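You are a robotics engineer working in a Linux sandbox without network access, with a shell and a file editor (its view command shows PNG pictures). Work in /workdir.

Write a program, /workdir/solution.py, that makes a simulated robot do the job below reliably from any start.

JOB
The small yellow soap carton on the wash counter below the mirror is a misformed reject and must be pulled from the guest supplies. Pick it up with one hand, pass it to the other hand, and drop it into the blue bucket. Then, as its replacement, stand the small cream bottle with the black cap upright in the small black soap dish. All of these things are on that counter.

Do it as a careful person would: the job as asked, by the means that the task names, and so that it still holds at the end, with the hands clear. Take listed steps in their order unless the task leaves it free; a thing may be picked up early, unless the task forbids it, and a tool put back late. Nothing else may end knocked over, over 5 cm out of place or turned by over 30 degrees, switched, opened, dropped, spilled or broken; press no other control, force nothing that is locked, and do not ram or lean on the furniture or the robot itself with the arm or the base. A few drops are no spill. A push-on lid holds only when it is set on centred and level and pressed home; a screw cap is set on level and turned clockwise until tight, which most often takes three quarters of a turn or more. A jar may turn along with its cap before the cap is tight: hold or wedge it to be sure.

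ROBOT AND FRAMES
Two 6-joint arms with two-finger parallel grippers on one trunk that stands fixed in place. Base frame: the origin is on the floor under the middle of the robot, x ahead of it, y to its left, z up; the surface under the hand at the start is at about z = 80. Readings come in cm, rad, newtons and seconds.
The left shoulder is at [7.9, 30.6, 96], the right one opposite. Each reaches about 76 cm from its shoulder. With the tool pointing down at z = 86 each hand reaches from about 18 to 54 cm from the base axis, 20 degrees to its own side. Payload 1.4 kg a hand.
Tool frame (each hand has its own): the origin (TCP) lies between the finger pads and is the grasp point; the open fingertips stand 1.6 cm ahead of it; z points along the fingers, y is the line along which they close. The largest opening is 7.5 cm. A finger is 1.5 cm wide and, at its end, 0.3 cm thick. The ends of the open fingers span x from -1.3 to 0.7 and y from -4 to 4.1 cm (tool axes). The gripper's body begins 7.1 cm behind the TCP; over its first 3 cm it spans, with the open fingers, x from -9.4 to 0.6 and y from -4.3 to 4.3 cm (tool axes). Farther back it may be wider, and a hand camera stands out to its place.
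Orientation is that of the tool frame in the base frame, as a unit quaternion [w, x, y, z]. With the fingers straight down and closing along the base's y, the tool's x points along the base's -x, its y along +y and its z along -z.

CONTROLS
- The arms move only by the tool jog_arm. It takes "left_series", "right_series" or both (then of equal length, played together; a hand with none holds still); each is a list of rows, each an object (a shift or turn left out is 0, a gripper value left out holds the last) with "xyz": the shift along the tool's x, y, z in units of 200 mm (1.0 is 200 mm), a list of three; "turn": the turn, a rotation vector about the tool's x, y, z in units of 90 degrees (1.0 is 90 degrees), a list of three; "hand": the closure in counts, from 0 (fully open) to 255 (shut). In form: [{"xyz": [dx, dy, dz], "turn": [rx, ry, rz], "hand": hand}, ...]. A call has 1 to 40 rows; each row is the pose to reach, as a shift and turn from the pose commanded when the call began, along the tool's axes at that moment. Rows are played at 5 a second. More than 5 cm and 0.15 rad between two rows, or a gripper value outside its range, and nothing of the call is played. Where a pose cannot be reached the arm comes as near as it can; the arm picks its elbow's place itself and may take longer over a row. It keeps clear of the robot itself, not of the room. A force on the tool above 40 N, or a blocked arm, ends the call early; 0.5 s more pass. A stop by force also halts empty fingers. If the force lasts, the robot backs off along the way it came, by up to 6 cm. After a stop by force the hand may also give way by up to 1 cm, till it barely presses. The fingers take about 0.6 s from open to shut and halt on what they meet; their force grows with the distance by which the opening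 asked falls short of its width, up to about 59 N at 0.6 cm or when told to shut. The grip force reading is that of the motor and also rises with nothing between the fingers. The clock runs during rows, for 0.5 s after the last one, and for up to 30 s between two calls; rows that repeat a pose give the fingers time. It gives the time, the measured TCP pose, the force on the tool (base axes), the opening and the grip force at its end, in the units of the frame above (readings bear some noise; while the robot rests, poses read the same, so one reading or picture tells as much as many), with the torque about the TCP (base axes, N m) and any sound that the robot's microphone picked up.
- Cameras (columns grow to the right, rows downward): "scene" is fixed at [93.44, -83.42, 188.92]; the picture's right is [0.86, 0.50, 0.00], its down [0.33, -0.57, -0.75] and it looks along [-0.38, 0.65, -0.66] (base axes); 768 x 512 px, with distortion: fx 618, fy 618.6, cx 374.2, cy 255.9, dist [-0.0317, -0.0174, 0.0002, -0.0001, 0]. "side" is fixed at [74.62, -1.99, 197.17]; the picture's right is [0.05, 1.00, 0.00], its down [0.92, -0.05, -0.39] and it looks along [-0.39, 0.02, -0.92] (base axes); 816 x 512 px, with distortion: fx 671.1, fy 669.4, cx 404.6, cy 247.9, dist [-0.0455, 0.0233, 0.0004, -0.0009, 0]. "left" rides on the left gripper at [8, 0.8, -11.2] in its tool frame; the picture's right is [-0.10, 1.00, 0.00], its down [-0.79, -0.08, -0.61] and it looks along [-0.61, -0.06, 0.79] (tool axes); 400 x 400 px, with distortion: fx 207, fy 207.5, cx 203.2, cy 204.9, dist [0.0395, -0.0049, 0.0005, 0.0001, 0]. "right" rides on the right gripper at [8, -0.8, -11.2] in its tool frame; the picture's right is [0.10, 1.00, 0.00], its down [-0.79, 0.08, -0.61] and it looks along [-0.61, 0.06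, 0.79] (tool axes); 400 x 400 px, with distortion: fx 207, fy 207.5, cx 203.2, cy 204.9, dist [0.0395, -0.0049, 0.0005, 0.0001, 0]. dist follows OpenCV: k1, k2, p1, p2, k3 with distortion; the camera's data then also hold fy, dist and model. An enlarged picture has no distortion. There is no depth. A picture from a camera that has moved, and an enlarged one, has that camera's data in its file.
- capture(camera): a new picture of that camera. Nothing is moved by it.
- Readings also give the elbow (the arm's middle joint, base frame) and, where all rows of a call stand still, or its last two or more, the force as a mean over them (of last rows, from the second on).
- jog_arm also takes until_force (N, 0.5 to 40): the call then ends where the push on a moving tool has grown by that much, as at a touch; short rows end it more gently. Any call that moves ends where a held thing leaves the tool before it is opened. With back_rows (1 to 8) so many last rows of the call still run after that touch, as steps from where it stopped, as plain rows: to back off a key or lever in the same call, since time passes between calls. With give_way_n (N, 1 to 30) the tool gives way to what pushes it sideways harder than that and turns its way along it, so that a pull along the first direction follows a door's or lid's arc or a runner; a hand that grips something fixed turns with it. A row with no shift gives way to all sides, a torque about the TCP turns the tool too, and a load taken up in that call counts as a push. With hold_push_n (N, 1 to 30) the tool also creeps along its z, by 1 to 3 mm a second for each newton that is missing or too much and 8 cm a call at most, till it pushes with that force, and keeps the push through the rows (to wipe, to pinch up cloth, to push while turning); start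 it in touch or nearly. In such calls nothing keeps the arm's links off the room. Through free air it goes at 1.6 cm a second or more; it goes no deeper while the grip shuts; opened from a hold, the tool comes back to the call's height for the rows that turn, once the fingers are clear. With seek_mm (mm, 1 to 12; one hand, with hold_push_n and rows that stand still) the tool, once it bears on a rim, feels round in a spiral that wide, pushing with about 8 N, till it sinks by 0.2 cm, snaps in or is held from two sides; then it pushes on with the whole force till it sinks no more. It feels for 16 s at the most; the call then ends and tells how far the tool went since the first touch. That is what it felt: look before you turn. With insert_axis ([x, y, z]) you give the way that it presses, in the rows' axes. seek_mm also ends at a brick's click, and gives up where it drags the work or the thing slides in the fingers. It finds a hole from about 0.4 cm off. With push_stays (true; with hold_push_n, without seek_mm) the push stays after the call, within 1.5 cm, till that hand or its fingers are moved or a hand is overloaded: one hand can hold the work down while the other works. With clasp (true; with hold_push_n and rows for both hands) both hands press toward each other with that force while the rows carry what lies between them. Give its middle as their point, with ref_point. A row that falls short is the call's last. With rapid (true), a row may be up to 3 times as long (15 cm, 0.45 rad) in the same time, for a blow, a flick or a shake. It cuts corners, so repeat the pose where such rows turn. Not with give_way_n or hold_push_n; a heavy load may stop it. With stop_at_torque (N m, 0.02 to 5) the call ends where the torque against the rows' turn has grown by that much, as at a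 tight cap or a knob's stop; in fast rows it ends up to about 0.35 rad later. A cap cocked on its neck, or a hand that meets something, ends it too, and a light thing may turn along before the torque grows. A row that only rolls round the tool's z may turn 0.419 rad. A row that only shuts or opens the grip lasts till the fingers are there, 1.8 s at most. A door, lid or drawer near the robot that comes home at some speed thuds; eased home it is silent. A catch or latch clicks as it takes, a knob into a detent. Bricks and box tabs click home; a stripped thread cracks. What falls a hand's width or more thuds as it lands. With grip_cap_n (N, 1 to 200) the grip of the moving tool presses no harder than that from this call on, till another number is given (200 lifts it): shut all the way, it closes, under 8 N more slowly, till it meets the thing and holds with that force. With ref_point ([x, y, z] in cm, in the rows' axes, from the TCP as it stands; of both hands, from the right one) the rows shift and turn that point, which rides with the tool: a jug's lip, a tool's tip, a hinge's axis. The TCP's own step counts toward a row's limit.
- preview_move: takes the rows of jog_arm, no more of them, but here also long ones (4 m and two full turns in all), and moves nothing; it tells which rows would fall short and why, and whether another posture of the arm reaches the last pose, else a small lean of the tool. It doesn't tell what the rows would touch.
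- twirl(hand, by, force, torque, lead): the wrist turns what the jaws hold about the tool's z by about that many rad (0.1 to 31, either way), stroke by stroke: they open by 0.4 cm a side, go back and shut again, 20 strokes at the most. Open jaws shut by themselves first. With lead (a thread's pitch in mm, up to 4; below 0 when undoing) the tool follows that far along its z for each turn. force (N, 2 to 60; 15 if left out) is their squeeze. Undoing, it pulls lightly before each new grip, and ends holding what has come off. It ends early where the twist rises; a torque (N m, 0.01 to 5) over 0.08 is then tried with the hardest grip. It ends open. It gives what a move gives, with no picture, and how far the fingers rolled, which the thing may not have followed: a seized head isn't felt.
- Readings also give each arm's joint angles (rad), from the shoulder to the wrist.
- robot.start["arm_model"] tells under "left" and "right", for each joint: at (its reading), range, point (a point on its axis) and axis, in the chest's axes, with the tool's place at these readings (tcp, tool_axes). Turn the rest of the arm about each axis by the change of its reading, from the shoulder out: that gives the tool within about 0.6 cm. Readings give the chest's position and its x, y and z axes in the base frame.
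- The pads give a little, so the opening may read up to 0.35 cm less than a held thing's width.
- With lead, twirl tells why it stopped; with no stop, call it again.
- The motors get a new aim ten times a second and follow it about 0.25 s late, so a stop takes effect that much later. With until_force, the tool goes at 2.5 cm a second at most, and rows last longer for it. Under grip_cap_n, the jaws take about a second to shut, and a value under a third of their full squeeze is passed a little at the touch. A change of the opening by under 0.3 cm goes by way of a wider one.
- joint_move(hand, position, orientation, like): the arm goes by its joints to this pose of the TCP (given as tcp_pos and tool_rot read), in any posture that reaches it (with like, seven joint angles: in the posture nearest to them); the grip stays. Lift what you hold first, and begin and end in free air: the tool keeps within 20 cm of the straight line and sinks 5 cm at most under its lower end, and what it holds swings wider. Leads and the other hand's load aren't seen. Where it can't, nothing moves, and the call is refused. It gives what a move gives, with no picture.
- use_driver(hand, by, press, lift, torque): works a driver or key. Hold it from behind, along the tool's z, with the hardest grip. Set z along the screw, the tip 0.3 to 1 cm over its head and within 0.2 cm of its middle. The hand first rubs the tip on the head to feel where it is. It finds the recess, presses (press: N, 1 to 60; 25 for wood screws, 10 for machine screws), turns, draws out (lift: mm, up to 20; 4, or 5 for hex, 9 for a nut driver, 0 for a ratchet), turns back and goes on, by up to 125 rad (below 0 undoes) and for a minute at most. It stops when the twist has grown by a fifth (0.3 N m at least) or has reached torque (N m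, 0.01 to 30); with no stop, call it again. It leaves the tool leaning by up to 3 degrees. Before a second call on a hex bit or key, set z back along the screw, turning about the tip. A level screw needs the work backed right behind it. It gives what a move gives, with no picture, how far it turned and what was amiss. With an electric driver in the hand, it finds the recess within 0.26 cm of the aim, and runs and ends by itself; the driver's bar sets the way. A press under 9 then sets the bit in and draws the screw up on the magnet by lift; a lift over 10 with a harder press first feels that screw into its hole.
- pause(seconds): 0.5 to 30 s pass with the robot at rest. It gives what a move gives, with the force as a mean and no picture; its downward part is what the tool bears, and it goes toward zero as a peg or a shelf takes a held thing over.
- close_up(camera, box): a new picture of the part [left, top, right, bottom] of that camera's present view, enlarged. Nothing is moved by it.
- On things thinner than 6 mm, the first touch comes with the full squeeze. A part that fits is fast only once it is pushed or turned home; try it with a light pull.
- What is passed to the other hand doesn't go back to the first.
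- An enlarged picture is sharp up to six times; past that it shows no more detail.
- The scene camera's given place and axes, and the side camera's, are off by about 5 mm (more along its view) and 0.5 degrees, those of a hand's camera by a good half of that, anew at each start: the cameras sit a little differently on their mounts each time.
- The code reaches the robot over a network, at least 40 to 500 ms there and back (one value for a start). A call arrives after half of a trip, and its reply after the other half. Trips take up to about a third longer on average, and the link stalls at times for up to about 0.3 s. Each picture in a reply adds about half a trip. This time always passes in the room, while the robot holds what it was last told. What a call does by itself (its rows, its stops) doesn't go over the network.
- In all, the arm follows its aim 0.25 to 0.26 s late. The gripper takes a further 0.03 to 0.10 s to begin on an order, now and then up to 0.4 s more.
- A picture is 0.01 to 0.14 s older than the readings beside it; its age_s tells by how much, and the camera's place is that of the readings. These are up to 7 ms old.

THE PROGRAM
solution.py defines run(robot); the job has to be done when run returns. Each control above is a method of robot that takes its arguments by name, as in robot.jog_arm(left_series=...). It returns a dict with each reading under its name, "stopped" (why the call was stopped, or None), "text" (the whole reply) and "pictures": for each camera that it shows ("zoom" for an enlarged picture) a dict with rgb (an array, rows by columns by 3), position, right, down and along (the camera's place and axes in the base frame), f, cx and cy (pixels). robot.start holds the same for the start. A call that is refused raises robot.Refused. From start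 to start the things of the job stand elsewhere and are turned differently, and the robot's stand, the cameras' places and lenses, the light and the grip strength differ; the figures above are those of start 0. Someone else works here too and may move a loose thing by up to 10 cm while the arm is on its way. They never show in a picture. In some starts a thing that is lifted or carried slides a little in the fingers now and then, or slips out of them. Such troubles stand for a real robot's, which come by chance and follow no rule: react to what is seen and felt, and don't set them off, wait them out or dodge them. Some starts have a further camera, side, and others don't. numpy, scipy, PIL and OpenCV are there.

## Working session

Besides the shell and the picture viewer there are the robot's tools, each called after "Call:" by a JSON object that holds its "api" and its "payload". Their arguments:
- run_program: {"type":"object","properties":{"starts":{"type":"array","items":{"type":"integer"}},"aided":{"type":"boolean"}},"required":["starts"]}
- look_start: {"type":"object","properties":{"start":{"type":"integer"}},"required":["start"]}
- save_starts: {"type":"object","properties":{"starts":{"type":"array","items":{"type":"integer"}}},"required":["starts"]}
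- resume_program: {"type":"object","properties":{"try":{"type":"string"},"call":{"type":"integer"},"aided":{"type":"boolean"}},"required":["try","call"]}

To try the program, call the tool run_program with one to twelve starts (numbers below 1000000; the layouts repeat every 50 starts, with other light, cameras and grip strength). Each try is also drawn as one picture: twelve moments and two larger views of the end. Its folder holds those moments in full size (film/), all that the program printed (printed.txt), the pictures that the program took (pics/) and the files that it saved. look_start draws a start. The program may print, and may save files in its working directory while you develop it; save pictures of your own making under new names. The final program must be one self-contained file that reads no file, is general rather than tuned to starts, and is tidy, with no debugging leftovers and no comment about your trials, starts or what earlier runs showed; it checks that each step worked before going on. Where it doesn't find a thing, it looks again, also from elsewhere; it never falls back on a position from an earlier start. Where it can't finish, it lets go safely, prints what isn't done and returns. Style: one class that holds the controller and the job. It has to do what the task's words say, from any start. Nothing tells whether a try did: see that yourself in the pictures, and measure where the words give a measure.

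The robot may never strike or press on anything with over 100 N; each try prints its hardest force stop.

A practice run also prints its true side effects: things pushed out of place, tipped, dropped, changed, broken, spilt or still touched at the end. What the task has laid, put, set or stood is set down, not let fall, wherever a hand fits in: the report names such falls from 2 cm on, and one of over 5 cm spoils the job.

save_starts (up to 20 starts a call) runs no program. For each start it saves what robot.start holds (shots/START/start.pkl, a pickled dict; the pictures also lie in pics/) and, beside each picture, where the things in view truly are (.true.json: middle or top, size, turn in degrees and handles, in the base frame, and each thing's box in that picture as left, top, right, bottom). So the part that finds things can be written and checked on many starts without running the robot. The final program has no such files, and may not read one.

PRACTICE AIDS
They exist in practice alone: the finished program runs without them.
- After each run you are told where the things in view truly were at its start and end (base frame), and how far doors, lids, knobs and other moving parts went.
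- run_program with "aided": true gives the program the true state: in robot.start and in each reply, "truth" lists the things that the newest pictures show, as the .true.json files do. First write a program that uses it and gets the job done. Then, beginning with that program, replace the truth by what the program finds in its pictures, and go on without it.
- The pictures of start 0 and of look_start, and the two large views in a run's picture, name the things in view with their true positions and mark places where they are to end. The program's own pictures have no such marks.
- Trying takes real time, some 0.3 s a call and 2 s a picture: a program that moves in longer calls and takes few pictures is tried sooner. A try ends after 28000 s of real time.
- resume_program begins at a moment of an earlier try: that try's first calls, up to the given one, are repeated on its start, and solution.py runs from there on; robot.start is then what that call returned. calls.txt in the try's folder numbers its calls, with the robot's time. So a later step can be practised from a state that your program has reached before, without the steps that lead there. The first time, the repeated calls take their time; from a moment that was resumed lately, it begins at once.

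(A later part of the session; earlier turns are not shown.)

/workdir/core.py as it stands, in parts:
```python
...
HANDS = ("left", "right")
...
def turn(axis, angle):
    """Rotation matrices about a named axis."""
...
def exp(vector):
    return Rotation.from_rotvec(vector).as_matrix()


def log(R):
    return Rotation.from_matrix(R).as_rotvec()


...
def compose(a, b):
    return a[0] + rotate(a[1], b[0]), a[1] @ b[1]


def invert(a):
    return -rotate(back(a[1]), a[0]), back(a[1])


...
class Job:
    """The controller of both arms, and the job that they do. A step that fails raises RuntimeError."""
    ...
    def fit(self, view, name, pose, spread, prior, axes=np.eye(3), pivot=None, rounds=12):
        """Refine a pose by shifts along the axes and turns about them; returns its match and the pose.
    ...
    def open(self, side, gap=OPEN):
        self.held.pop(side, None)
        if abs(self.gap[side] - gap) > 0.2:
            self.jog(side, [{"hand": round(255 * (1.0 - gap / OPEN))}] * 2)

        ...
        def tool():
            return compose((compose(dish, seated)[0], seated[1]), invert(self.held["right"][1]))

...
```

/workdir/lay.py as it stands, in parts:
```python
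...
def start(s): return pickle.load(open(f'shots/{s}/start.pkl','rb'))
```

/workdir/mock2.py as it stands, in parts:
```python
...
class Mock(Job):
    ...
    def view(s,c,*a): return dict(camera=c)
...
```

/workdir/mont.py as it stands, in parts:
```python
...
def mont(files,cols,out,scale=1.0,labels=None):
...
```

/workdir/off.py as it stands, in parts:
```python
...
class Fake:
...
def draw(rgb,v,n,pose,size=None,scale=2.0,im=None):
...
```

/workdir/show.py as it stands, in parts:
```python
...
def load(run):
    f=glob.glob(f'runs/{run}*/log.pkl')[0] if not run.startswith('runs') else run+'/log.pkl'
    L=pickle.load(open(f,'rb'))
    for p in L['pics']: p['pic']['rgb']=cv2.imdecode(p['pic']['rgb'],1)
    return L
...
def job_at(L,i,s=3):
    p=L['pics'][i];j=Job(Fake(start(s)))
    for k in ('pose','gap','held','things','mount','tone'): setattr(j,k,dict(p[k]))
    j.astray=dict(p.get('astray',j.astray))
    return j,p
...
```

View /workdir/v/m1.png

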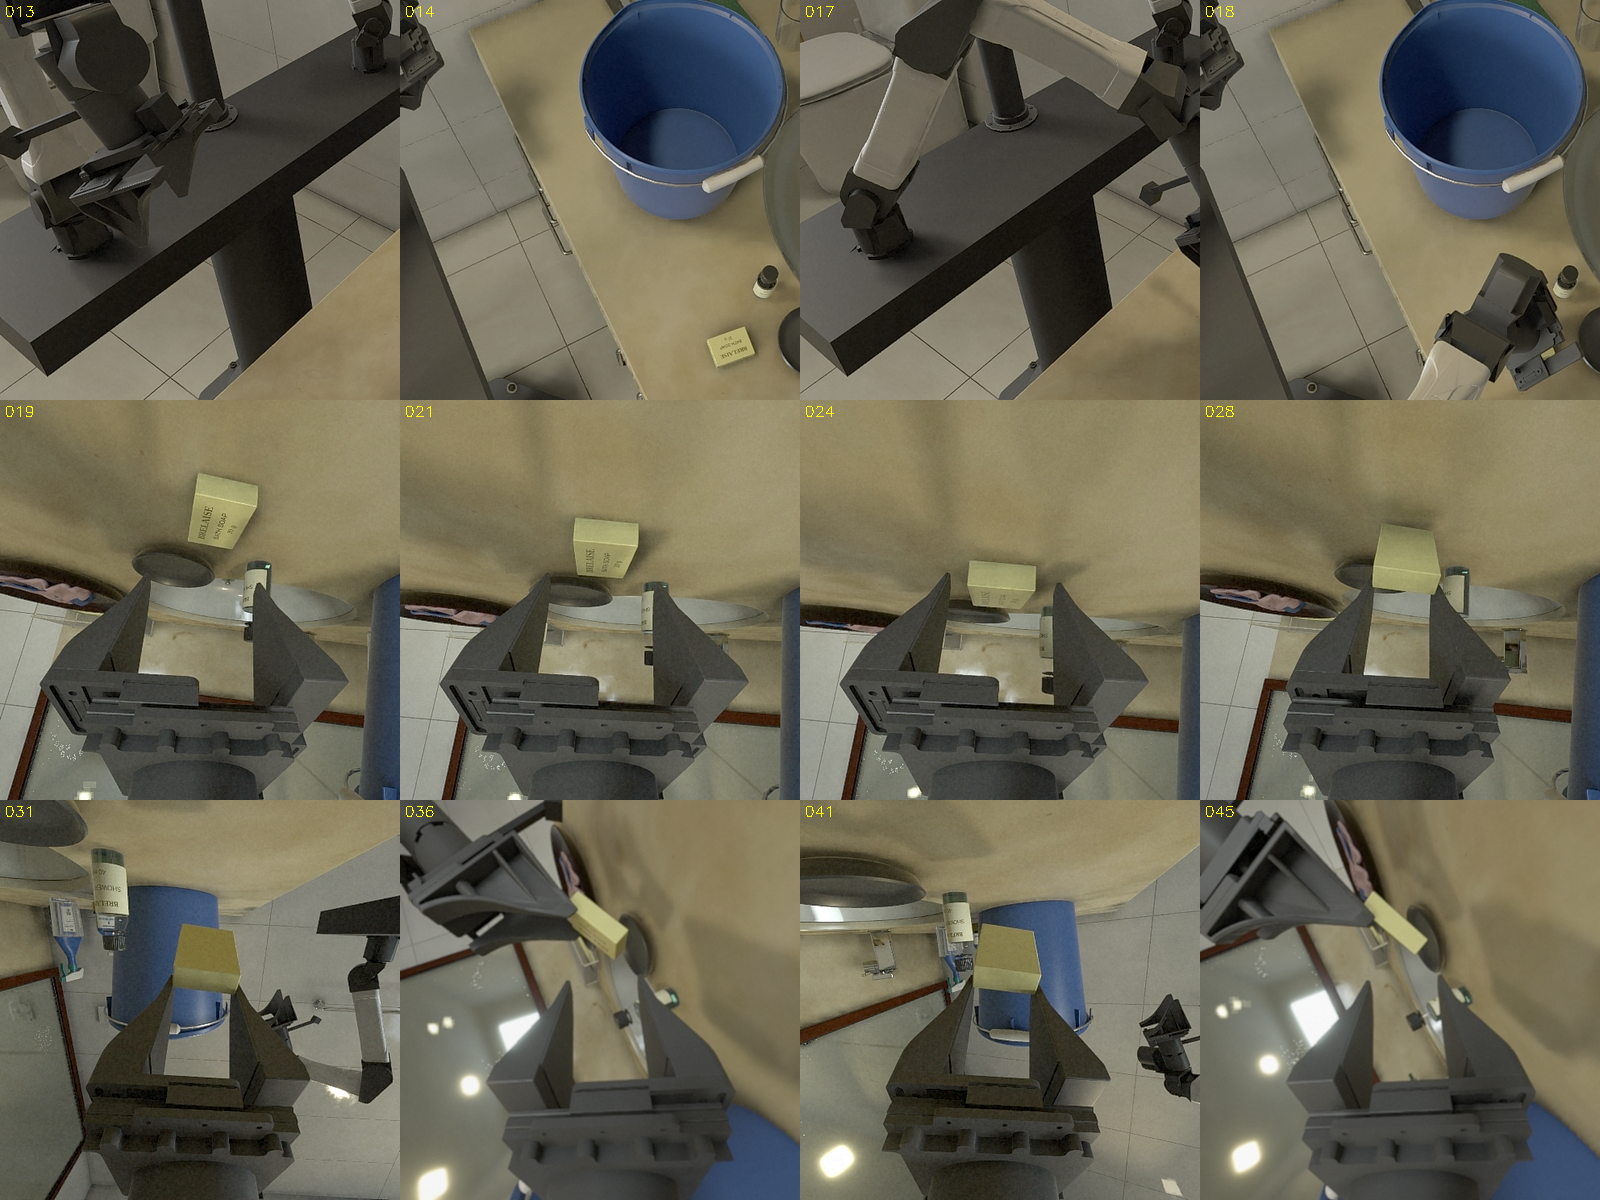

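```bash
cd /workdir && cat > rep.py <<'EOF'
from show import *
import json
def from_json(run,k):
    d=json.load(open(f'runs/{run}/pics/{k:03d}_zoom.json'));d['rgb']=cv2.imread(f'runs/{run}/pics/{k:03d}_zoom.png')[:,:,::-1].copy();return d
def tool_of(pic,side):
    st=start(0);j=Job(Fake(st));c=st['pictures'][side];A=lambda c:(np.array(c['position']),np.array([c['right'],c['down'],c['along']]).T)
    m=compose(invert(j.pose[side]),A(c));p,R=compose(A(pic),invert(m));u,_,v=np.linalg.svd(R);return p,u@v
EOF
cat > t_35.py <<'EOF'
from rep import *
L=load('032_start35');j,p=job_at(L,15);grip=j.held['right'][1];j.astray={h:np.zeros(3) for h in HANDS}
print(grip[0],np.degrees(log(grip[1])))
ims=[]
for k in (28,31,41):
    pic=from_json('031_start35',k);tool=j.pose['right']=tool_of(pic,'right');v=j.view('right',pic,'carton')
    axes=tool[1]@turn('y',np.arctan2(grip[1][0,2],grip[1][2,2]))
    for near in (False,True):
        v['near']=near;out=[];res=[]
        for sw in np.radians(np.arange(-90,61,15)):
            S=exp(axes[:,1]*sw);P=compose(tool,grip);P=tool[0]+S@(P[0]-tool[0]),S@P[1]
            spread=np.array([1.2,.15,1.2,.03,.05,.03])
            sc,seen,_=j.fit(v,'carton',P,spread,1.25*spread,S@axes,tool[0]);out.append('%.2f'%sc);res.append((sc,np.degrees(sw),seen))
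        b=max(res,key=lambda r:r[0]);print(k,near,*out,'best',b[1].round(),(b[2][0]-tool[0])@tool[1])
    ims+=[draw(pic['rgb'],v,'carton',r[2],160,2.5) for r in (res[6],b)]
mont(ims,6,'v/m1.png')
EOF
python t_35.py
```

```text
[-0.66 -0.    2.13] [-169.03    0.     61.87]
28 False 0.42 0.38 0.36 0.35 0.21 0.55 0.43 0.42 0.52 0.82 0.82 best 45.0 [ 1.43 -0.05  2.89]
28 True 0.52 0.48 0.45 0.45 0.45 0.53 0.46 0.48 0.49 0.76 0.75 best 45.0 [ 1.4  -0.05  2.97]
31 False 0.46 0.41 0.39 0.36 0.35 0.70 0.63 0.47 0.56 0.94 0.94 best 60.0 [0.98 0.04 3.84]
31 True 0.57 0.56 0.56 0.56 0.44 0.72 0.64 0.64 0.56 0.94 0.93 best 45.0 [1.19 0.01 3.42]
41 False 0.48 0.43 0.43 0.39 0.33 0.65 0.60 0.49 0.57 0.94 0.94 best 45.0 [ 1.21 -0.03  3.39]
41 True 0.56 0.59 0.61 0.57 0.46 0.73 0.68 0.53 0.56 0.92 0.93 best 60.0 [ 1.15 -0.02  3.48]
```

View /workdir/v/m1.png

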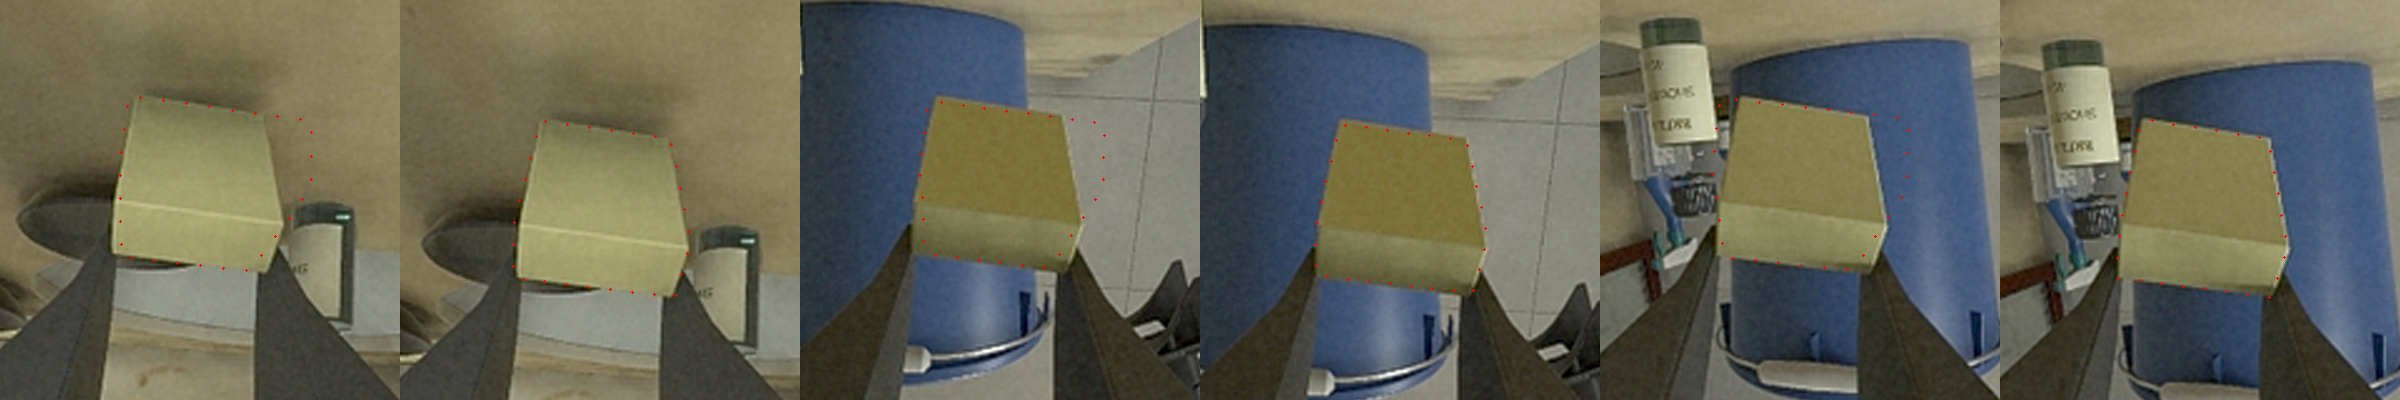

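```bash
cd /workdir && wc -l core.py && sed -n 1,330p core.py
```

```text
1324 core.py
"""Hand the reject soap carton over into the bucket, then stand the bottle in the soap dish.

Lengths are in cm and angles in rad. A pose is a pair (position, rotation matrix) in the base frame.
"""
import cv2
import numpy as np
from scipy.spatial.transform import Rotation

COUNTER = 80.0
WORK_AREA = np.array([[32.0, -50.0], [78.0, 38.0]])
WALLS = np.array([84.0, 60.0])                            # the arms stay short of this x and this y
TRUNK = np.array([[2.0, 0.0, 88.0], [12.0, 40.0, 4.0]])   # middle and half size of the beam that bears the arms
UP = np.array([0.0, 0.0, 1.0])
HANDS = ("left", "right")
OTHER = {"left": "right", "right": "left"}

# The arm: yaw, shoulder, elbow, wrist pitch, wrist yaw, roll.
SHOULDER = {"left": np.array([6.0, 30.0, 96.0]), "right": np.array([6.0, -30.0, 96.0])}
LIMITS = np.array([[-2.5, 2.5], [-1.53, 2.05], [-9.0, 3.05], [-1.53, 1.53], [-1.53, 1.53], [-2.05, 2.05]])
UPPER_ARM, FOREARM, FOREARM_BEND, WRIST_LINK = 26.4, 25.23, 0.2403, 7.4
WRIST_TO_TCP = np.array([4.4, 0.0, 16.62])
PLAY = np.array([0.003, 0.009, 0.005, 0.007, 0.004, 0.006])   # by how much friction holds each joint back
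CAMERA_RAY = np.array([-0.58, 0.0, 0.81])                     # from a hand's camera to its fingertips
OPEN = 7.5
GRIP_FORCE = 25.0
ASKEW = 0.3                                                   # a grip more askew than this only serves to fetch a thing
TAKING_GAP = 4.6
TAKING_WAY = 9.5                                              # how far back the taking hand stops to look
DISCORD = 2.5                                                 # allowance for the two arms' readings to disagree
PARK = {"left": ([24.0, 42.0, 106.0], 0.0, 0.45), "right": ([32.0, -32.0, 106.0], 0.35, 0.45)}
MEETING = np.array([51.0, -11.0, 89.0])   # low over a part of the counter that both hands reach
LOOKOUTS = [([42.0, -18.0, 104.0], 0.6, 0.45), ([28.0, -45.0, 104.0], 0.2, 0.45), ([50.0, -28.0, 104.0], 1.2, 0.5)]

# The things, each about its own middle.
CARTON = np.array([6.0, 4.2, 1.7])
DRUMS = {"bottle": (1.55, 1.55, 4.65), "dish": (5.4, 5.4, 0.8), "bucket": (10.3, 15.0, 13.3)}
DISH_FLOOR = 0.5
UPRIGHT = 2                                            # which of a thing's axes is vertical as it usually rests
FALLEN = {"carton": [1, 0], "bottle": [0]}             # and which may be after a fall

# Planes of a prepared picture.
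LIGHT, WARM, GREEN, YELLOW, BLUE, DARK, BLACK, COOL, GROUND, DEPTH = range(10)


def turn(axis, angle):
    """Rotation matrices about a named axis."""
    angle = np.asarray(angle, float)
    i = "xyz".index(axis)
    j, k = (i + 1) % 3, (i + 2) % 3
    R = np.zeros(angle.shape + (3, 3))
    R[..., i, i] = 1.0
    R[..., j, j] = R[..., k, k] = np.cos(angle)
    R[..., k, j] = np.sin(angle)
    R[..., j, k] = -R[..., k, j]
    return R


def exp(vector):
    return Rotation.from_rotvec(vector).as_matrix()


def log(R):
    return Rotation.from_matrix(R).as_rotvec()


def back(R):
    return np.swapaxes(R, -1, -2)


def rotate(R, v):
    return (R @ np.asarray(v, float)[..., None])[..., 0]


def compose(a, b):
    return a[0] + rotate(a[1], b[0]), a[1] @ b[1]


def invert(a):
    return -rotate(back(a[1]), a[0]), back(a[1])


def shifted(pose, by):
    return pose[0] + by, pose[1]


def apart(a, b):
    """The distance and the angle between two poses."""
    return np.linalg.norm(a[0] - b[0]), np.linalg.norm(log(a[1].T @ b[1]))


def line(a, b, t):
    """The poses at fractions t of the straight way from one pose to another."""
    return a[0] + t[:, None] * (b[0] - a[0]), a[1] @ exp(t[:, None] * log(a[1].T @ b[1]))


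def sideways(a, b):
    """The level distance between two poses."""
    return np.linalg.norm((a[0] - b[0])[:2])


def grid(*axes):
    return [g.ravel() for g in np.meshgrid(*axes, indexing="ij")]


def ramp(x, low, high):
    return np.clip((x - low) / (high - low), 0.0, 1.0)


def eased(count):
    """Steps from 0 to 1 that begin and end gently."""
    t = np.linspace(0.0, 1.0, count)
    return t * t * (3 - 2 * t)


def tool_frame(heading, pitch, roll=0.0):
    """The tool leaning by pitch from straight down toward a heading."""
    return turn("z", heading) @ turn("y", np.pi - np.asarray(pitch)) @ turn("z", roll)


def bearing(v):
    return np.arctan2(v[..., 1], v[..., 0])


def standing(name, pose):
    return (name == "bottle") & (pose[1][..., 2, 2] > 0.7)


def way_off(tool, behind):
    """The way from a grip into free air: backward from a standing bottle, else upward."""
    ahead = turn("z", bearing(tool[1][..., 2]))[..., 0]
    return np.where(np.asarray(behind)[..., None], 2.5 * UP - 8.0 * ahead, 6.5 * UP)


def forward(shoulder, q):
    """The tool pose at joint angles q, and the shoulder, elbow and wrist on the way to it."""
    yaw = turn("z", q[..., 0])
    link = yaw @ turn("y", q[..., 1:4].sum(-1))
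    root = shoulder + 2.0 * yaw[..., 0]
    elbow = root + UPPER_ARM * (yaw @ turn("y", q[..., 1]))[..., 2]
    wrist = elbow + FOREARM * (yaw @ turn("y", q[..., 1] + q[..., 2] - FOREARM_BEND))[..., 2]
    R = link @ turn("x", q[..., 4]) @ turn("z", q[..., 5])
    return (wrist + WRIST_LINK * link[..., 2] + R @ WRIST_TO_TCP, R), (root, elbow, wrist, link)


def inverse(shoulder, pose, nearest=False):
    """Joint angles for tool poses; where one is out of reach they lie outside the limits, or else come nearest."""
    w = pose[0] - pose[1] @ WRIST_TO_TCP - shoulder
    yaw = bearing(w)
    M = turn("z", -yaw) @ pose[1]
    pitch = np.arctan2(M[..., 0, 2], M[..., 2, 2]) % (2 * np.pi)
    r = np.hypot(w[..., 0], w[..., 1]) - 2.0 - WRIST_LINK * np.sin(pitch)
    z = w[..., 2] - WRIST_LINK * np.cos(pitch)
    cosine = (r * r + z * z - UPPER_ARM ** 2 - FOREARM ** 2) / (2 * UPPER_ARM * FOREARM)
    cosine = np.minimum(cosine, 0.985) if nearest else cosine
    bend = np.arccos(np.clip(cosine, -1, 1))
    lift = np.arctan2(r, z) - np.arctan2(FOREARM * np.sin(bend), UPPER_ARM + FOREARM * np.cos(bend))
    elbow = bend + FOREARM_BEND - np.sqrt(2 * np.maximum(cosine - 1, 0.0))
    wrist = -np.arcsin(np.clip(M[..., 1, 2], -1, 1)), np.arctan2(M[..., 1, 0], M[..., 1, 1])
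    return np.stack([yaw, lift, elbow, pitch - lift - elbow, *wrist], -1)


def slack(q):
    """How far an arm is from its joints' limits and from full stretch, as a length."""
    bend = q[..., 2] - FOREARM_BEND
    to_limit = np.minimum(q - LIMITS[:, 0], LIMITS[:, 1] - q).min(-1)
    return np.minimum(30.0 * to_limit - 1.2, 13.0 * bend * np.abs(bend) - 0.6)


def hand_balls(gap):
    """Balls (x, y, z, radius) that fill the gripper and its camera, in the tool frame."""
    balls = []
    for z, r, rear, count in ((1.3, 0.3, -0.8, 3), (0.7, 0.36, -1.3, 3), (0.0, 0.45, -1.9, 3), (-0.8, 0.58, -2.6, 3),
                              (-1.9, 0.75, -3.5, 3), (-3.4, 1.05, -4.9, 3), (-5.6, 1.55, -9.7, 5)):
        balls += [(x, s * (gap / 2 + r - 0.1), z, r) for x in np.linspace(0.6 - r, rear + r, count) for s in (-1, 1)]
    balls += [(x, y, -8.0, 1.8) for x in (-1.0, -4.4, -7.8) for y in (-2.8, 0.0, 2.8)]
    balls += [(-4.4, 0.0, z, 3.3) for z in (-10.5, -13.5, -16.6)] + [(-8.2, 0.0, -10.0, 1.9)]
    balls += [(x, 0.0, -12.0, 1.1) for x in (0.0, 2.0, 4.0, 6.0)] + [(8.6, 0.0, -12.0, 2.0)]
    return np.array(balls)


def arm_balls(shoulder, q, hand):
    """Middles and radii of balls that fill an arm whose hand is made of the given balls."""
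    (p, R), (root, elbow, wrist, link) = forward(shoulder, q)
    head = np.array([[-5.6, 0.0, 7.4], [-2.5, 0.0, 3.0], [0.0, 0.0, 0.0]])
    parts = [p[..., None, :] + hand[:, :3] @ back(R), wrist[..., None, :] + head @ back(link)]
    for a, b, steps in ((wrist, elbow, (0.2, 0.4, 0.6, 0.8, 1.0)), (elbow, root, (0.25, 0.5))):
        parts.append(a[..., None, :] + np.array(steps)[:, None] * (b - a)[..., None, :])
    return np.concatenate(parts, -2), np.r_[hand[:, 3], 4.0, 3.8, 4.2, [4.6] * 5, 4.2, 4.2]


def thing_balls(name, pose):
    """Balls that fill the carton or the bottle."""
    if name == "carton":
        local = np.array([[x, y, 0.0, 1.0] for x in (-2.2, -0.7, 0.7, 2.2) for y in (-1.3, 0.0, 1.3)])
    else:
        local = np.array([[0.0, 0.0, z, 1.7] for z in np.linspace(-3.3, 3.3, 7)])
    return np.c_[pose[0] + local[:, :3] @ pose[1].T, local[:, 3]]


def between(a, b):
    """The least gap between two sets of balls, each given as middles and radii."""
    square = np.square(a[0]).sum(-1)[..., None] + np.square(b[0]).sum(-1)[..., None, :] - 2.0 * a[0] @ back(b[0])
    return (np.sqrt(np.maximum(square, 0.0)) - a[1][:, None] - b[1]).min((-1, -2))


def outside(excess):
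    return np.linalg.norm(np.maximum(excess, 0.0), axis=-1) + np.minimum(excess.max(-1), 0.0)


def distance(points, name, pose):
    """Signed distance of points from a thing."""
    local = (points - pose[0]) @ pose[1]
    if name == "carton":
        return outside(np.abs(local) - CARTON / 2)
    foot, top, half = DRUMS[name]
    radius = foot + (top - foot) * ramp(local[..., 2], -half, half)
    return outside(np.stack([np.hypot(local[..., 0], local[..., 1]) - radius, np.abs(local[..., 2]) - half], -1))


def drum(foot, top, z0, z1, n=20):
    a = np.arange(n) * 2 * np.pi / n
    return np.concatenate([np.c_[r * np.cos(a), r * np.sin(a), np.full(n, z)] for r, z in ((foot, z0), (top, z1))])


def finger_tip(sign):
    """The corners of an open finger's end, in the tool frame."""
    sections = (1.12, 0.47, -0.58, 0.3), (-1.98, 0.52, -3.23, 1.2)
    return np.array([[x, sign * (OPEN / 2 + t), z]
                     for z, front, rear, thick in sections for x in (front, rear) for t in (0.0, thick)])


CORNERS = np.array(grid(*[(-0.5, 0.5)] * 3)).T * CARTON

# Convex parts of each thing: corners, the plane that is higher inside than outside (None: any edge), and weight.
PARTS = {
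    "carton": [(CORNERS, YELLOW, 1.0)],
    "carton from near": [(CORNERS, YELLOW, 0.5), (CORNERS, None, 0.5)],
    "dish": [(drum(4.5, 5.35, -0.8, 0.7, 32), DARK, 0.55), (drum(5.35, 5.35, 0.55, 0.75, 32), None, 0.45)],
    "bucket": [(drum(9.3, 13.4, -13.3, 13.1, 32), BLUE, 1.0)],
    "bottle": [(drum(1.17, 1.17, 3.2, 4.62), BLACK, 0.48), (drum(1.55, 1.55, -3.52, 1.03), None, 0.27),
               (drum(1.5, 1.55, -4.55, 1.03), None, 0.17), (drum(1.35, 1.35, -4.4, -3.55), COOL, 0.08)],
    "bottle from above": [(drum(1.4, 1.2, 1.0, 4.65), DARK, 0.6), (drum(1.48, 1.48, -4.55, 1.1), None, 0.3),
                          (drum(1.4, 1.4, -4.5, -3.5), COOL, 0.1)],
    "fingers": [(finger_tip(1), None, 0.5), (finger_tip(-1), None, 0.5)],
}
BAND = {"carton": 0.55, "bottle": 0.45, "dish": 0.6, "bucket": 1.5, "fingers": 0.25}
FOOTPRINT = {"carton": 5.0, "bottle": 3.5, "dish": 7.0}
SURE = {"carton": 0.43, "bottle": 0.3, "dish": 0.35, "bucket": 0.35, "fingers": 0.3}
PLAIN = {"carton": 0.75, "bottle": 0.5, "dish": 0.6, "bucket": 0.7}


def project(view, points):
    """Column, row and depth of points in a picture."""
    d = (points - view["position"]) @ view["axes"]
    depth = np.maximum(d[..., 2:], 0.5)
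    return np.concatenate([view["centre"] + view["f"] * d[..., :2] / depth, depth], -1)


def sample(view, at):
    return cv2.remap(view["planes"], at[..., :2].astype(np.float32), None, cv2.INTER_LINEAR)


def outline(corners, count, directions):
    """Evenly spaced points on the hull of projected corners, and the outward normals there."""
    a = np.arange(directions) * 2 * np.pi / directions
    farthest = (corners[..., :2] @ np.array([np.cos(a), np.sin(a)])).argmax(1)
    hull = np.take_along_axis(corners, farthest[..., None], 1)
    edge = np.roll(hull, -1, 1) - hull
    length = np.linalg.norm(edge[..., :2], axis=-1) + 1e-6
    end = length.cumsum(1)
    at = end[:, -1:] * (np.arange(count) + 0.5) / count
    i = np.arange(len(corners))[:, None], (end[:, None, :] < at[..., None]).sum(-1)
    along = edge[i] / length[i][..., None]
    return hull[i] + along * (at - end[i] + length[i])[..., None], along[..., [1, 0, 2]] * [1, -1, 0]


def parts(view, name, R):
    """The parts by which a thing that is turned so is known in a picture."""
    if name == "carton" and view.get("near"):   # seen at a slant, its glossy faces lose their colour
        return PARTS["carton from near"]
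    steep = name == "bottle" and R[2, 2] > 0.7 and view["position"][2] > COUNTER + 22.0
    return PARTS["bottle from above" if steep else name]


def match(view, name, poses, band, fine=True):
    """How well a picture shows a thing's outline at each of the poses, from 0 to 1."""
    total, detail = 0.0, (48, 64) if fine else (20, 16)
    for corners, plane, weight in parts(view, name, poses[1][0]):
        at, normal = outline(project(view, poses[0][:, None] + corners @ back(poses[1])), *detail)
        step = normal * np.maximum(band * view["f"] / at[..., 2:], 1.2)
        inner, outer = sample(view, at - step), sample(view, at + step)
        seen = np.minimum(inner[..., DEPTH], outer[..., DEPTH]) > at[..., 2] * (name != "fingers")
        if plane is None:
            rise = np.linalg.norm((inner - outer)[..., :3] * (3.0, 7.0, 12.0), axis=-1) ** 2
            rise = rise / (1.0 + rise)
        else:
            rise = inner[..., plane] - outer[..., plane]
        rise, half = rise * seen, seen.shape[1] // 2
        paired = np.minimum(rise, np.roll(rise, half, 1)).sum(1) / ((seen & np.roll(seen, half, 1)).sum(1) + 1.0)
        share = seen.mean(1) / (0.7 * seen.mean(1) + 0.3)
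        total = total + weight * share * (0.5 * rise.sum(1) / (seen.sum(1) + 1.0) + 0.5 * paired)
    return total


def grounded(view, name, places):
    """How surely there is counter around each of the places, from 0 to 1."""
    if name not in FOOTPRINT:
        return np.ones(len(places))
    ring = drum(FOOTPRINT[name], FOOTPRINT[name] + 1.5, COUNTER, COUNTER, 10)
    at = project(view, places[:, None] * [1, 1, 0] + ring)
    around = sample(view, at)
    seen = around[..., DEPTH] > at[..., 2]
    return ramp((around[..., GROUND] * seen).sum(1) / (seen.sum(1) + 1.0), 0.15, 0.5)


def silhouette(view, points, shape):
    """The pixels within the hull of some points."""
    hull = cv2.convexHull(project(view, points)[:, :2].astype(np.int32))
    return cv2.fillConvexPoly(np.zeros(shape, np.uint8), hull, 1) > 0


def colours(rgb):
    """Lightness, warmth and greenness, on a scale on which shade changes only the first."""
    r, g, b = np.moveaxis(np.log(cv2.GaussianBlur(rgb.astype(np.float32), (0, 0), 0.9) + 10.0), -1, 0)
    return np.dstack([(r + g + b) / 3, r - b, g - 0.7 * r - 0.3 * b])


def counter_tone(view, colour):
    """The counter's own colour in a picture, and whether enough of the counter is in view to tell."""
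    v, u = grid(np.arange(0, colour.shape[0], 6), np.arange(0, colour.shape[1], 6))
```

```bash
cd /workdir && sed -n 330,700p core.py
```

```text
    v, u = grid(np.arange(0, colour.shape[0], 6), np.arange(0, colour.shape[1], 6))
    rays = np.c_[(np.c_[u, v] - view["centre"]) / view["f"], np.ones(len(u))] @ view["axes"].T
    hits = view["position"] + rays * ((COUNTER - view["position"][2]) / np.minimum(rays[:, 2:], -1e-6))
    on_counter = (np.abs(hits[:, 0] - 60.0) < 18.0) & (np.abs(hits[:, 1]) < 52.0)
    enough = on_counter.sum() > 300
    samples = colour[v, u][on_counter | ~enough]
    samples = samples[samples[:, LIGHT] >= np.percentile(samples[:, LIGHT], 25)]
    return np.median(samples[samples[:, WARM] >= np.percentile(samples[:, WARM], 50)], 0), enough


def cues(colour):
    """The planes by which the things are told from the counter, from colours relative to the counter's."""
    light, warm, green = np.moveaxis(colour, -1, 0)
    blue = ramp(-warm, 0.5, 0.75)
    not_red = ramp(green, -0.1, -0.05)
    lit = ramp(light + 3.0 * np.maximum(warm, 0.0), -1.1, -0.8)
    yellow = ramp(green, 0.02, 0.07) * ramp(warm, -0.35, -0.2) * lit
    dark = ramp(-light - 2.0 * warm, 0.4, 1.2) * (1.0 - blue) * not_red
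    black = ramp(-light, 0.45, 1.35) * (1.0 - blue)
    cool = ramp(2.0 * green - warm, 0.08, 0.35) * (1.0 - blue) * ramp(-light, -0.2, 0.1)
    ground = ramp(warm, -0.28, -0.14) * ramp(light, -1.0, -0.7) * not_red
    return [light, warm, green, yellow, blue, dark, black, cool, ground]


def counter_edge(view):
    """How far ahead the counter begins."""
    steps = np.arange(26.0, 56.0, 0.5)
    x, y = grid(steps, np.arange(-46.0, 0.0, 2.0))
    at = project(view, np.c_[x, y, 0 * x + COUNTER]).reshape(len(steps), -1, 3)
    there = sample(view, at)
    seen = there[..., DEPTH] > at[..., 2]
    ground = (there[..., GROUND] * seen).sum(1) / (seen.sum(1) + 1e-6)
    return steps[np.convolve(ground, np.repeat([1.0, -1.0], 8), "valid").argmax() + 6]


def rests(name, up):
    """The height and the orientations in which a thing rests on the counter with that axis of it vertical."""
    face = (turn("y", np.pi / 2), turn("x", np.pi / 2), np.eye(3))[up]
    if name == "carton":
        return COUNTER + CARTON[up] / 2, turn("z", np.arange(8) * np.pi / 8) @ face
    return COUNTER + DRUMS[name][up], turn("z", np.arange(1 if up == UPRIGHT else 20) * np.pi / 10) @ face


def vertical(pose):
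    return np.abs(pose[1][2]).argmax()


def scan(view, name, area, up):
    """The few poses on the counter at which a thing's outline matches best; a low hand misjudges their height."""
    height, turns = rests(name, up)
    low = view["position"][2] < COUNTER + 20.0
    heights = height + (np.arange(-2.8, 3.6, 0.7) if low else np.zeros(1))
    x, y, z, k = grid(*(np.arange(*ends, 1.3 * BAND[name]) for ends in area.T), heights, np.arange(len(turns)))
    P, R = np.c_[x, y, z], turns[k]
    corners, plane, _ = parts(view, name, R[0])[0]
    likely = np.pad(cv2.dilate(view["planes"][..., plane], np.ones((9, 9))) > 0.3, 1)
    u, v = np.clip(project(view, P + R @ corners.mean(0))[:, :2] + 1, 0, np.array(likely.shape[::-1]) - 1).astype(int).T
    P, R = P[likely[v, u]], R[likely[v, u]]
    score = np.zeros(len(P))
    for i in range(0, len(P), 5000):
        part = slice(i, i + 5000)
        score[part] = match(view, name, (P[part], R[part]), BAND[name], False) * grounded(view, name, P[part])
    found = []
    while len(found) < 3 and len(P) and score.max() > 0.08:
        i = score.argmax()
        found.append((P[i], R[i]))
        score[np.linalg.norm(P[:, :2] - P[i, :2], axis=1) < 7 * BAND[name]] = 0.0
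    return found


def consensus(matches):
    """The pose on which the matches of several pictures agree best, and how strongly they support it."""
    best = 0.0, None
    for score, _, pose in (result for found in matches for result in found):
        near = [[(s, other[0]) for s, _, other in found
                 if apart(pose, other)[0] < 3.0 and vertical(pose) == vertical(other)] for found in matches]
        scores, places = zip(*(some[0] for some in near if some))
        weights = np.maximum(np.array(scores) - 0.2, 1e-6)
        support = score + 0.6 * (weights.sum() - weights.max())
        if support > best[0]:
            best = support, (np.r_[np.average(places, 0, weights)[:2], pose[0][2]], pose[1])
    return best


def nearest_twin(pose, model):
    """Of the poses in which the carton looks the same, the one nearest to the model."""
    twins = [pose[1] * signs for signs in ((1, 1, 1), (1, -1, -1), (-1, 1, -1), (-1, -1, 1))]
    return pose[0], max(twins, key=lambda R: np.trace(R.T @ model[1]))


class Job:
    """The controller of both arms, and the job that they do. A step that fails raises RuntimeError."""

    def __init__(self, robot):
        self.robot = robot
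        self.rng = np.random.default_rng(0)
        self.cameras = robot.start["pictures"]
        self.fixed = [camera for camera in self.cameras if camera not in HANDS]
        self.pose, self.gap = {}, {}
        self.mount = {side: np.zeros(3) for side in HANDS}    # where each hand camera truly sits, from its given place
        self.astray = {side: np.zeros(3) for side in HANDS}   # how far each arm's readings lie off the fixed cameras'
        self.tone = {}                                        # by camera: the counter's colour
        self.things = {}                                      # poses of the things on the counter
        self.held = {}                                        # by hand: a thing's name and its pose in the tool frame
        self.width = {}                                       # by hand: the opening at which it holds that thing
        self.lost = set()                                     # things that are not where they were
        self.poor_views = []                                  # orientations in which a hand has failed to see a thing
        self.edge = WORK_AREA[0, 0]                           # where the counter begins
        self.drag = {side: np.zeros(6) for side in HANDS}     # by how much each joint's command leads it
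        self.way_out = {}                                     # by hand: the place to back off to from close work
        self.heard = ""
        self.ready = self.passed = self.discarded = self.placed = False
        self.read(robot.start)

    def read(self, reply):
        for side in HANDS:
            w, x, y, z = reply[side + "_tool_rot"]
            self.pose[side] = reply[side + "_tcp_pos"] - self.astray[side], Rotation.from_quat([x, y, z, w]).as_matrix()
            self.gap[side] = reply[side + "_gripper_width"]
        self.heard += str(reply.get("heard", ""))

    def align(self, sides, offset):
        """Note that the arms' readings put things off by so much from where the fixed cameras put them."""
        for side in sides:
            self.astray[side] = self.astray[side] + offset
            self.pose[side] = shifted(self.pose[side], -offset)

    def shoulder(self, side):
        return SHOULDER[side] - self.astray[side]

    def joints(self, side, pose):
        return inverse(self.shoulder(side), pose)

    def arm(self, side, q, hand):
        return arm_balls(self.shoulder(side), q, hand)

    # ---- seeing ----

    def lens(self, camera, picture):
        position = np.array(picture["position"])
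        if camera in HANDS:
            position = position - self.astray[camera] + self.pose[camera][1] @ self.mount[camera]
        return {"camera": camera, "position": position, "f": picture["f"],
                "centre": np.array([picture["cx"], picture["cy"]]),
                "axes": np.array([picture["right"], picture["down"], picture["along"]]).T}

    def picture(self, camera):
        """An undistorted picture: a hand camera's whole view, or the work area from a fixed camera."""
        height, width = self.cameras[camera]["rgb"].shape[:2]
        box = [0, 0, width, height]
        if camera in self.fixed:
            corners = np.array(grid(WORK_AREA[:, 0], WORK_AREA[:, 1], (COUNTER, COUNTER + 15.0))).T
            at = project(self.lens(camera, self.cameras[camera]), corners)
            box = np.clip(np.r_[at.min(0)[:2], at.max(0)[:2]], 0, [width, height] * 2).astype(int).tolist()
        return self.robot.close_up(camera=camera, box=box)["pictures"]["zoom"]

    def view(self, camera, picture, sought, discord=0.0):
        """A picture prepared for matching, with the depth of whatever may hide the thing sought.

        The other arm is taken to lie off its readings by the discord.
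        """
        view = self.lens(camera, picture)
        colour = colours(picture["rgb"])
        tone, enough = counter_tone(view, colour)
        if camera not in self.tone or enough and tone[WARM] > self.tone[camera][WARM] - 0.08:
            self.tone[camera] = tone
        planes = cues(colour - self.tone[camera])
        if camera in HANDS:
            planes[YELLOW] = cv2.morphologyEx(planes[YELLOW], cv2.MORPH_CLOSE, np.ones((15, 5)))
        balls = []
        for side in HANDS:
            hand = self.hand(side, self.gap[side], [sought])
            if side == camera:
                balls.append(np.c_[self.pose[side][0] + hand[:, :3] @ self.pose[side][1].T, hand[:, 3] + 0.1])
            else:
                middles, radii = self.arm(side, self.joints(side, self.pose[side]), hand)
                balls.append(np.c_[middles + discord, radii + (0.3 if camera in HANDS else 1.0)])
        if camera in HANDS and sought != "bottle" and "bottle" in self.things:
            balls.append(thing_balls("bottle", self.things["bottle"]))
        balls = np.concatenate(balls)
        at = project(view, balls[:, :3])
        depth = np.full(colour.shape[:2], 1000.0, np.float32)
        for i in np.argsort(-at[:, 2]):
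            if at[i, 2] > balls[i, 3] + 0.5:
                radius = round(view["f"] * balls[i, 3] / at[i, 2])
                cv2.circle(depth, at[i, :2].round().astype(int).tolist(), radius, at[i, 2], -1)
        if sought != "bucket" and "bucket" in self.things and camera in self.fixed:
            middle = self.things["bucket"][0]
            hidden = silhouette(view, middle + drum(9.5, 15.0, -13.3, 13.3), depth.shape)
            depth[hidden] = np.minimum(depth[hidden], project(view, middle + 6.0 * UP)[2])
        if sought != "dish" and self.over_dish(sought):
            planes[GROUND][silhouette(view, self.things["dish"][0] + drum(6.5, 6.5, -0.8, 0.8), depth.shape)] = 1.0
        view["planes"] = np.dstack(planes + [depth]).astype(np.float32)
        return view

    def fit(self, view, name, pose, spread, prior, axes=np.eye(3), pivot=None, rounds=12):
        """Refine a pose by shifts along the axes and turns about them; returns its match and the pose.

        Turns about the first two axes swing the thing round the pivot, as a leaning hand's camera would show it,
        so the pose is returned twice: as it is seen, and without that swing.
        """
        pivot = pose[0] if pivot is None else pivot

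        def poses(x):
            swing = exp(x[:, 3:] * [1, 1, 0] @ axes.T)
            spin = exp(x[:, 3:] * [0, 0, 1] @ axes.T)
            return pivot + rotate(swing, pose[0] + x[:, :3] @ axes.T - pivot), swing @ spin @ pose[1]

        mean, cov = np.zeros(6), np.diag(np.square(spread))
        for i in range(rounds):
            x = self.rng.multivariate_normal(mean, cov, 20 * rounds)
            band = BAND[name] * max(0.82 ** i, 0.25)
            merit = 60.0 * match(view, name, poses(x), band) - 0.5 * np.square(x / np.array(prior)).sum(1)
            best = x[np.argsort(-merit)[:3 * rounds]]
            cov = 0.2 * cov + 0.9 * (best - mean).T @ (best - mean) / len(best)
            mean = best.mean(0)
        P, R = poses(np.array([mean, mean * [1, 1, 1, 0, 0, 1]]))
        return match(view, name, (P[:1], R[:1]), 0.7 * BAND[name])[0], (P[0], R[0]), (P[1], R[1])

    def refine(self, view, name, pose):
        """Fit a thing that rests on the counter near a pose."""
        band, spin = BAND[name], 0.15 * (name == "carton" or pose[1][2, 2] < 0.7)
        if view["camera"] not in HANDS:
            return self.fit(view, name, pose, [1.5 * band, 1.5 * band, 0, 0, 0, spin], [9.0] * 6, rounds=6)
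        p, R = self.pose[view["camera"]]
        spread, prior = [band, band, 0.4, 0.025, 0.04, spin], [3.0, 3.0, 0.5, 0.025, 0.06, 1.0]
        return self.fit(view, name, pose, spread, prior, turn("z", bearing(R[:, 1])), p)

    def detect(self, view, name, reach):
        """Matches of a thing on the counter, as fit gives them, best first.

        A thing whose place is known is sought within reach of it, and any other all over the counter.
        """
        area = np.array([[self.edge - 1.0, WORK_AREA[0, 1]], [self.edge + 34.0, WORK_AREA[1, 1]]])
        found, ups, last = [], [UPRIGHT], self.things.get(name)
        if name in self.lost:
            ups += FALLEN.get(name, [])
        elif last:
            found = [self.refine(view, name, last)]
            ups = [vertical(last)] * bool(found[0][0] < PLAIN[name])
            area = np.clip(last[0][:2] + np.array([[-reach], [reach]]), *area)
        for pose in [pose for up in ups for pose in scan(view, name, area, up)]:
            score, seen, level = self.refine(view, name, pose)
            doubt = 0.03 + 0.005 * max(apart(last, level)[0] - 12.0, 0.0) if last else 0.0
            found.append((score * grounded(view, name, seen[0][None])[0] - doubt, seen, level))
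        return sorted(found, key=lambda result: -result[0])

    def survey(self, names=("bucket", "dish", "bottle", "carton"), hands=()):
        """Bring the places of the things on the counter up to date; returns the names of those seen."""
        pictures = {camera: self.picture(camera) for camera in [*self.fixed, *hands]}
        away = [name for name, _ in self.held.values()] + ["carton"] * self.discarded
        seen = set()
        for name in [name for name in names if name not in away]:
            support, pose = consensus([self.detect(self.view(camera, picture, name), name, 13.0)
                                       for camera, picture in pictures.items()])
            if support < SURE[name]:
                continue
            if name in self.things and name not in self.lost:
                if apart(pose, self.things[name])[0] < 3.0:
                    pose = self.things[name]
                elif support < SURE[name] + 0.12:
                    continue
            self.things[name] = pose
            self.lost.discard(name)
            seen.add(name)
        return seen

    def find(self, name):
        """Whether a thing is on the counter, looking also from elsewhere if need be."""
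        if name not in self.lost and name in self.survey():
            return True
        self.lost.add(name)
        if "left" not in self.held and self.ready:
            self.park("left")
        for position, heading, pitch in [PARK["right"]] + LOOKOUTS:
            pose = np.array(position), tool_frame(heading, pitch)
            if self.room("right", self.joints("right", pose)) > 3.0:
                self.travel("right", pose)
                if self.survey([name], ["right"]):
                    return True
        return False

    def require(self, name):
        if not self.find(name):
            raise LookupError(f"the {name} is nowhere to be seen")

    def miss(self, side, name):
        """Give up a step because a hand does not see a thing; the next try will prefer another view."""
        self.lost.add(name)
        self.poor_views.append(self.pose[side][1])
        raise RuntimeError(f"the {side} hand does not see the {name} where it was")

    def sight(self, side, name, reach=5.5):
        """A thing on the counter as a hand's camera sees it; moving to that pose cancels the arm's own errors."""
        old = self.things[name]
        self.lost.discard(name)
        score, seen, level = self.detect(self.view(side, self.picture(side), name), name, reach)[0]
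        if score < SURE[name]:
            self.miss(side, name)
        if name == "carton":
            seen, level = nearest_twin(seen, old), nearest_twin(level, old)
        self.things[name] = level
        return seen

    def track(self, side, picture, name, pose, scale=1.0):
        """The match and the pose of a thing in a hand's picture, close to a pose at which it was seen before."""
        other = OTHER[side]
        view = self.view(side, picture, name, pose[0] - self.carried(other)[0] if other in self.held else 0.0)
        spread = scale * np.repeat([0.4, 0.025], 3)
        return self.fit(dict(view, near=True), name, pose, spread, 1.3 * spread)[:2]

    def offered(self, side, picture):
        """The carton in the other hand as this hand's camera sees it: sought across the view first, then in depth."""
        def best(pose, shifts, scale):
            found = [self.track(side, picture, "carton", shifted(pose, shift), scale) for shift in shifts]
            return max(found, key=lambda result: result[0])

        read, lens = self.carried(OTHER[side]), self.lens(side, picture)
        across, down = grid((0.0, -2.0, 2.0, -4.0, 4.0), (0.0, -2.0, 2.0))
        _, seen = best(read, np.c_[across, down] @ lens["axes"].T[:2], 2.0)
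        ray = (seen[0] - lens["position"]) / np.linalg.norm(seen[0] - lens["position"])
        _, seen = best((seen[0], read[1]), np.arange(-3.0, 4.6, 1.5)[:, None] * ray, 1.5)
        score, seen = best(seen, np.zeros((2, 3)), 1.0)
        if score < SURE["carton"]:
            raise RuntimeError(f"the {side} hand does not see the carton")
        return seen

    def inspect(self, side):
        """Measure how a thing lies in the hand: as it was gripped, unless it has clearly slid or swung.

        A bottle that points at the camera can't be measured.
        """
        name, grip = self.held[side]
        if name == "bottle" and abs(grip[1][:, 2] @ CAMERA_RAY) > 0.65:
            return
        view = self.view(side, self.picture(side), name)
        tool, best, found = self.pose[side], SURE[name] - 0.08, grip
        axes = tool[1] @ turn("y", np.arctan2(grip[1][0, 2], grip[1][2, 2]))
        across, lean = (1.0, 0.03) if name == "carton" else (0.0, 0.06)
        for slide, swing, enough in ((0.25, 0.04, PLAIN[name] + 0.1), (1.2, 0.04, SURE[name]), (1.0, 0.25, 0.0)):
            spread = np.array([max(across * slide, 0.2), 0.15, slide, lean, swing, 0.03])
            score, seen, _ = self.fit(view, name, compose(tool, grip), spread, 1.25 * spread, axes, tool[0])
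            if score > best + 0.08:
                best, found = score, compose(invert(tool), seen)
            if best > enough:
                break
        if name == "bottle" and apart(grip, found)[1] < 0.3:   # the picture is no judge of a small lean
            found = found[0], grip[1]
        self.held[side] = name, found

    def calibrate(self, side, earlier):
        """Find where a hand's camera sits from its open fingers, which stay dark while the background changes."""
        picture = self.picture(side)
        self.view(side, picture, "fingers")
        tone = self.tone[side]
        view = self.view(side, dict(picture, rgb=np.maximum(picture["rgb"], earlier["rgb"])), "fingers")
        self.tone[side] = tone
        p, R = self.pose[side]
        score, seen, _ = self.fit(view, "fingers", (p, R), [0.4, 0.4, 0.4, 0, 0, 0], [1.0] * 6, R)
        if score > SURE["fingers"]:
            self.mount[side] = (p - seen[0]) @ R

    # ---- planning ----

    def hand(self, side, gap, skip=()):
        """Balls that fill a hand and what it holds."""
        if side in self.held and self.held[side][0] not in skip:
            return np.r_[hand_balls(gap), thing_balls(*self.held[side])]
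        return hand_balls(gap)

    def room(self, side, q, gap=None, skip=()):
```

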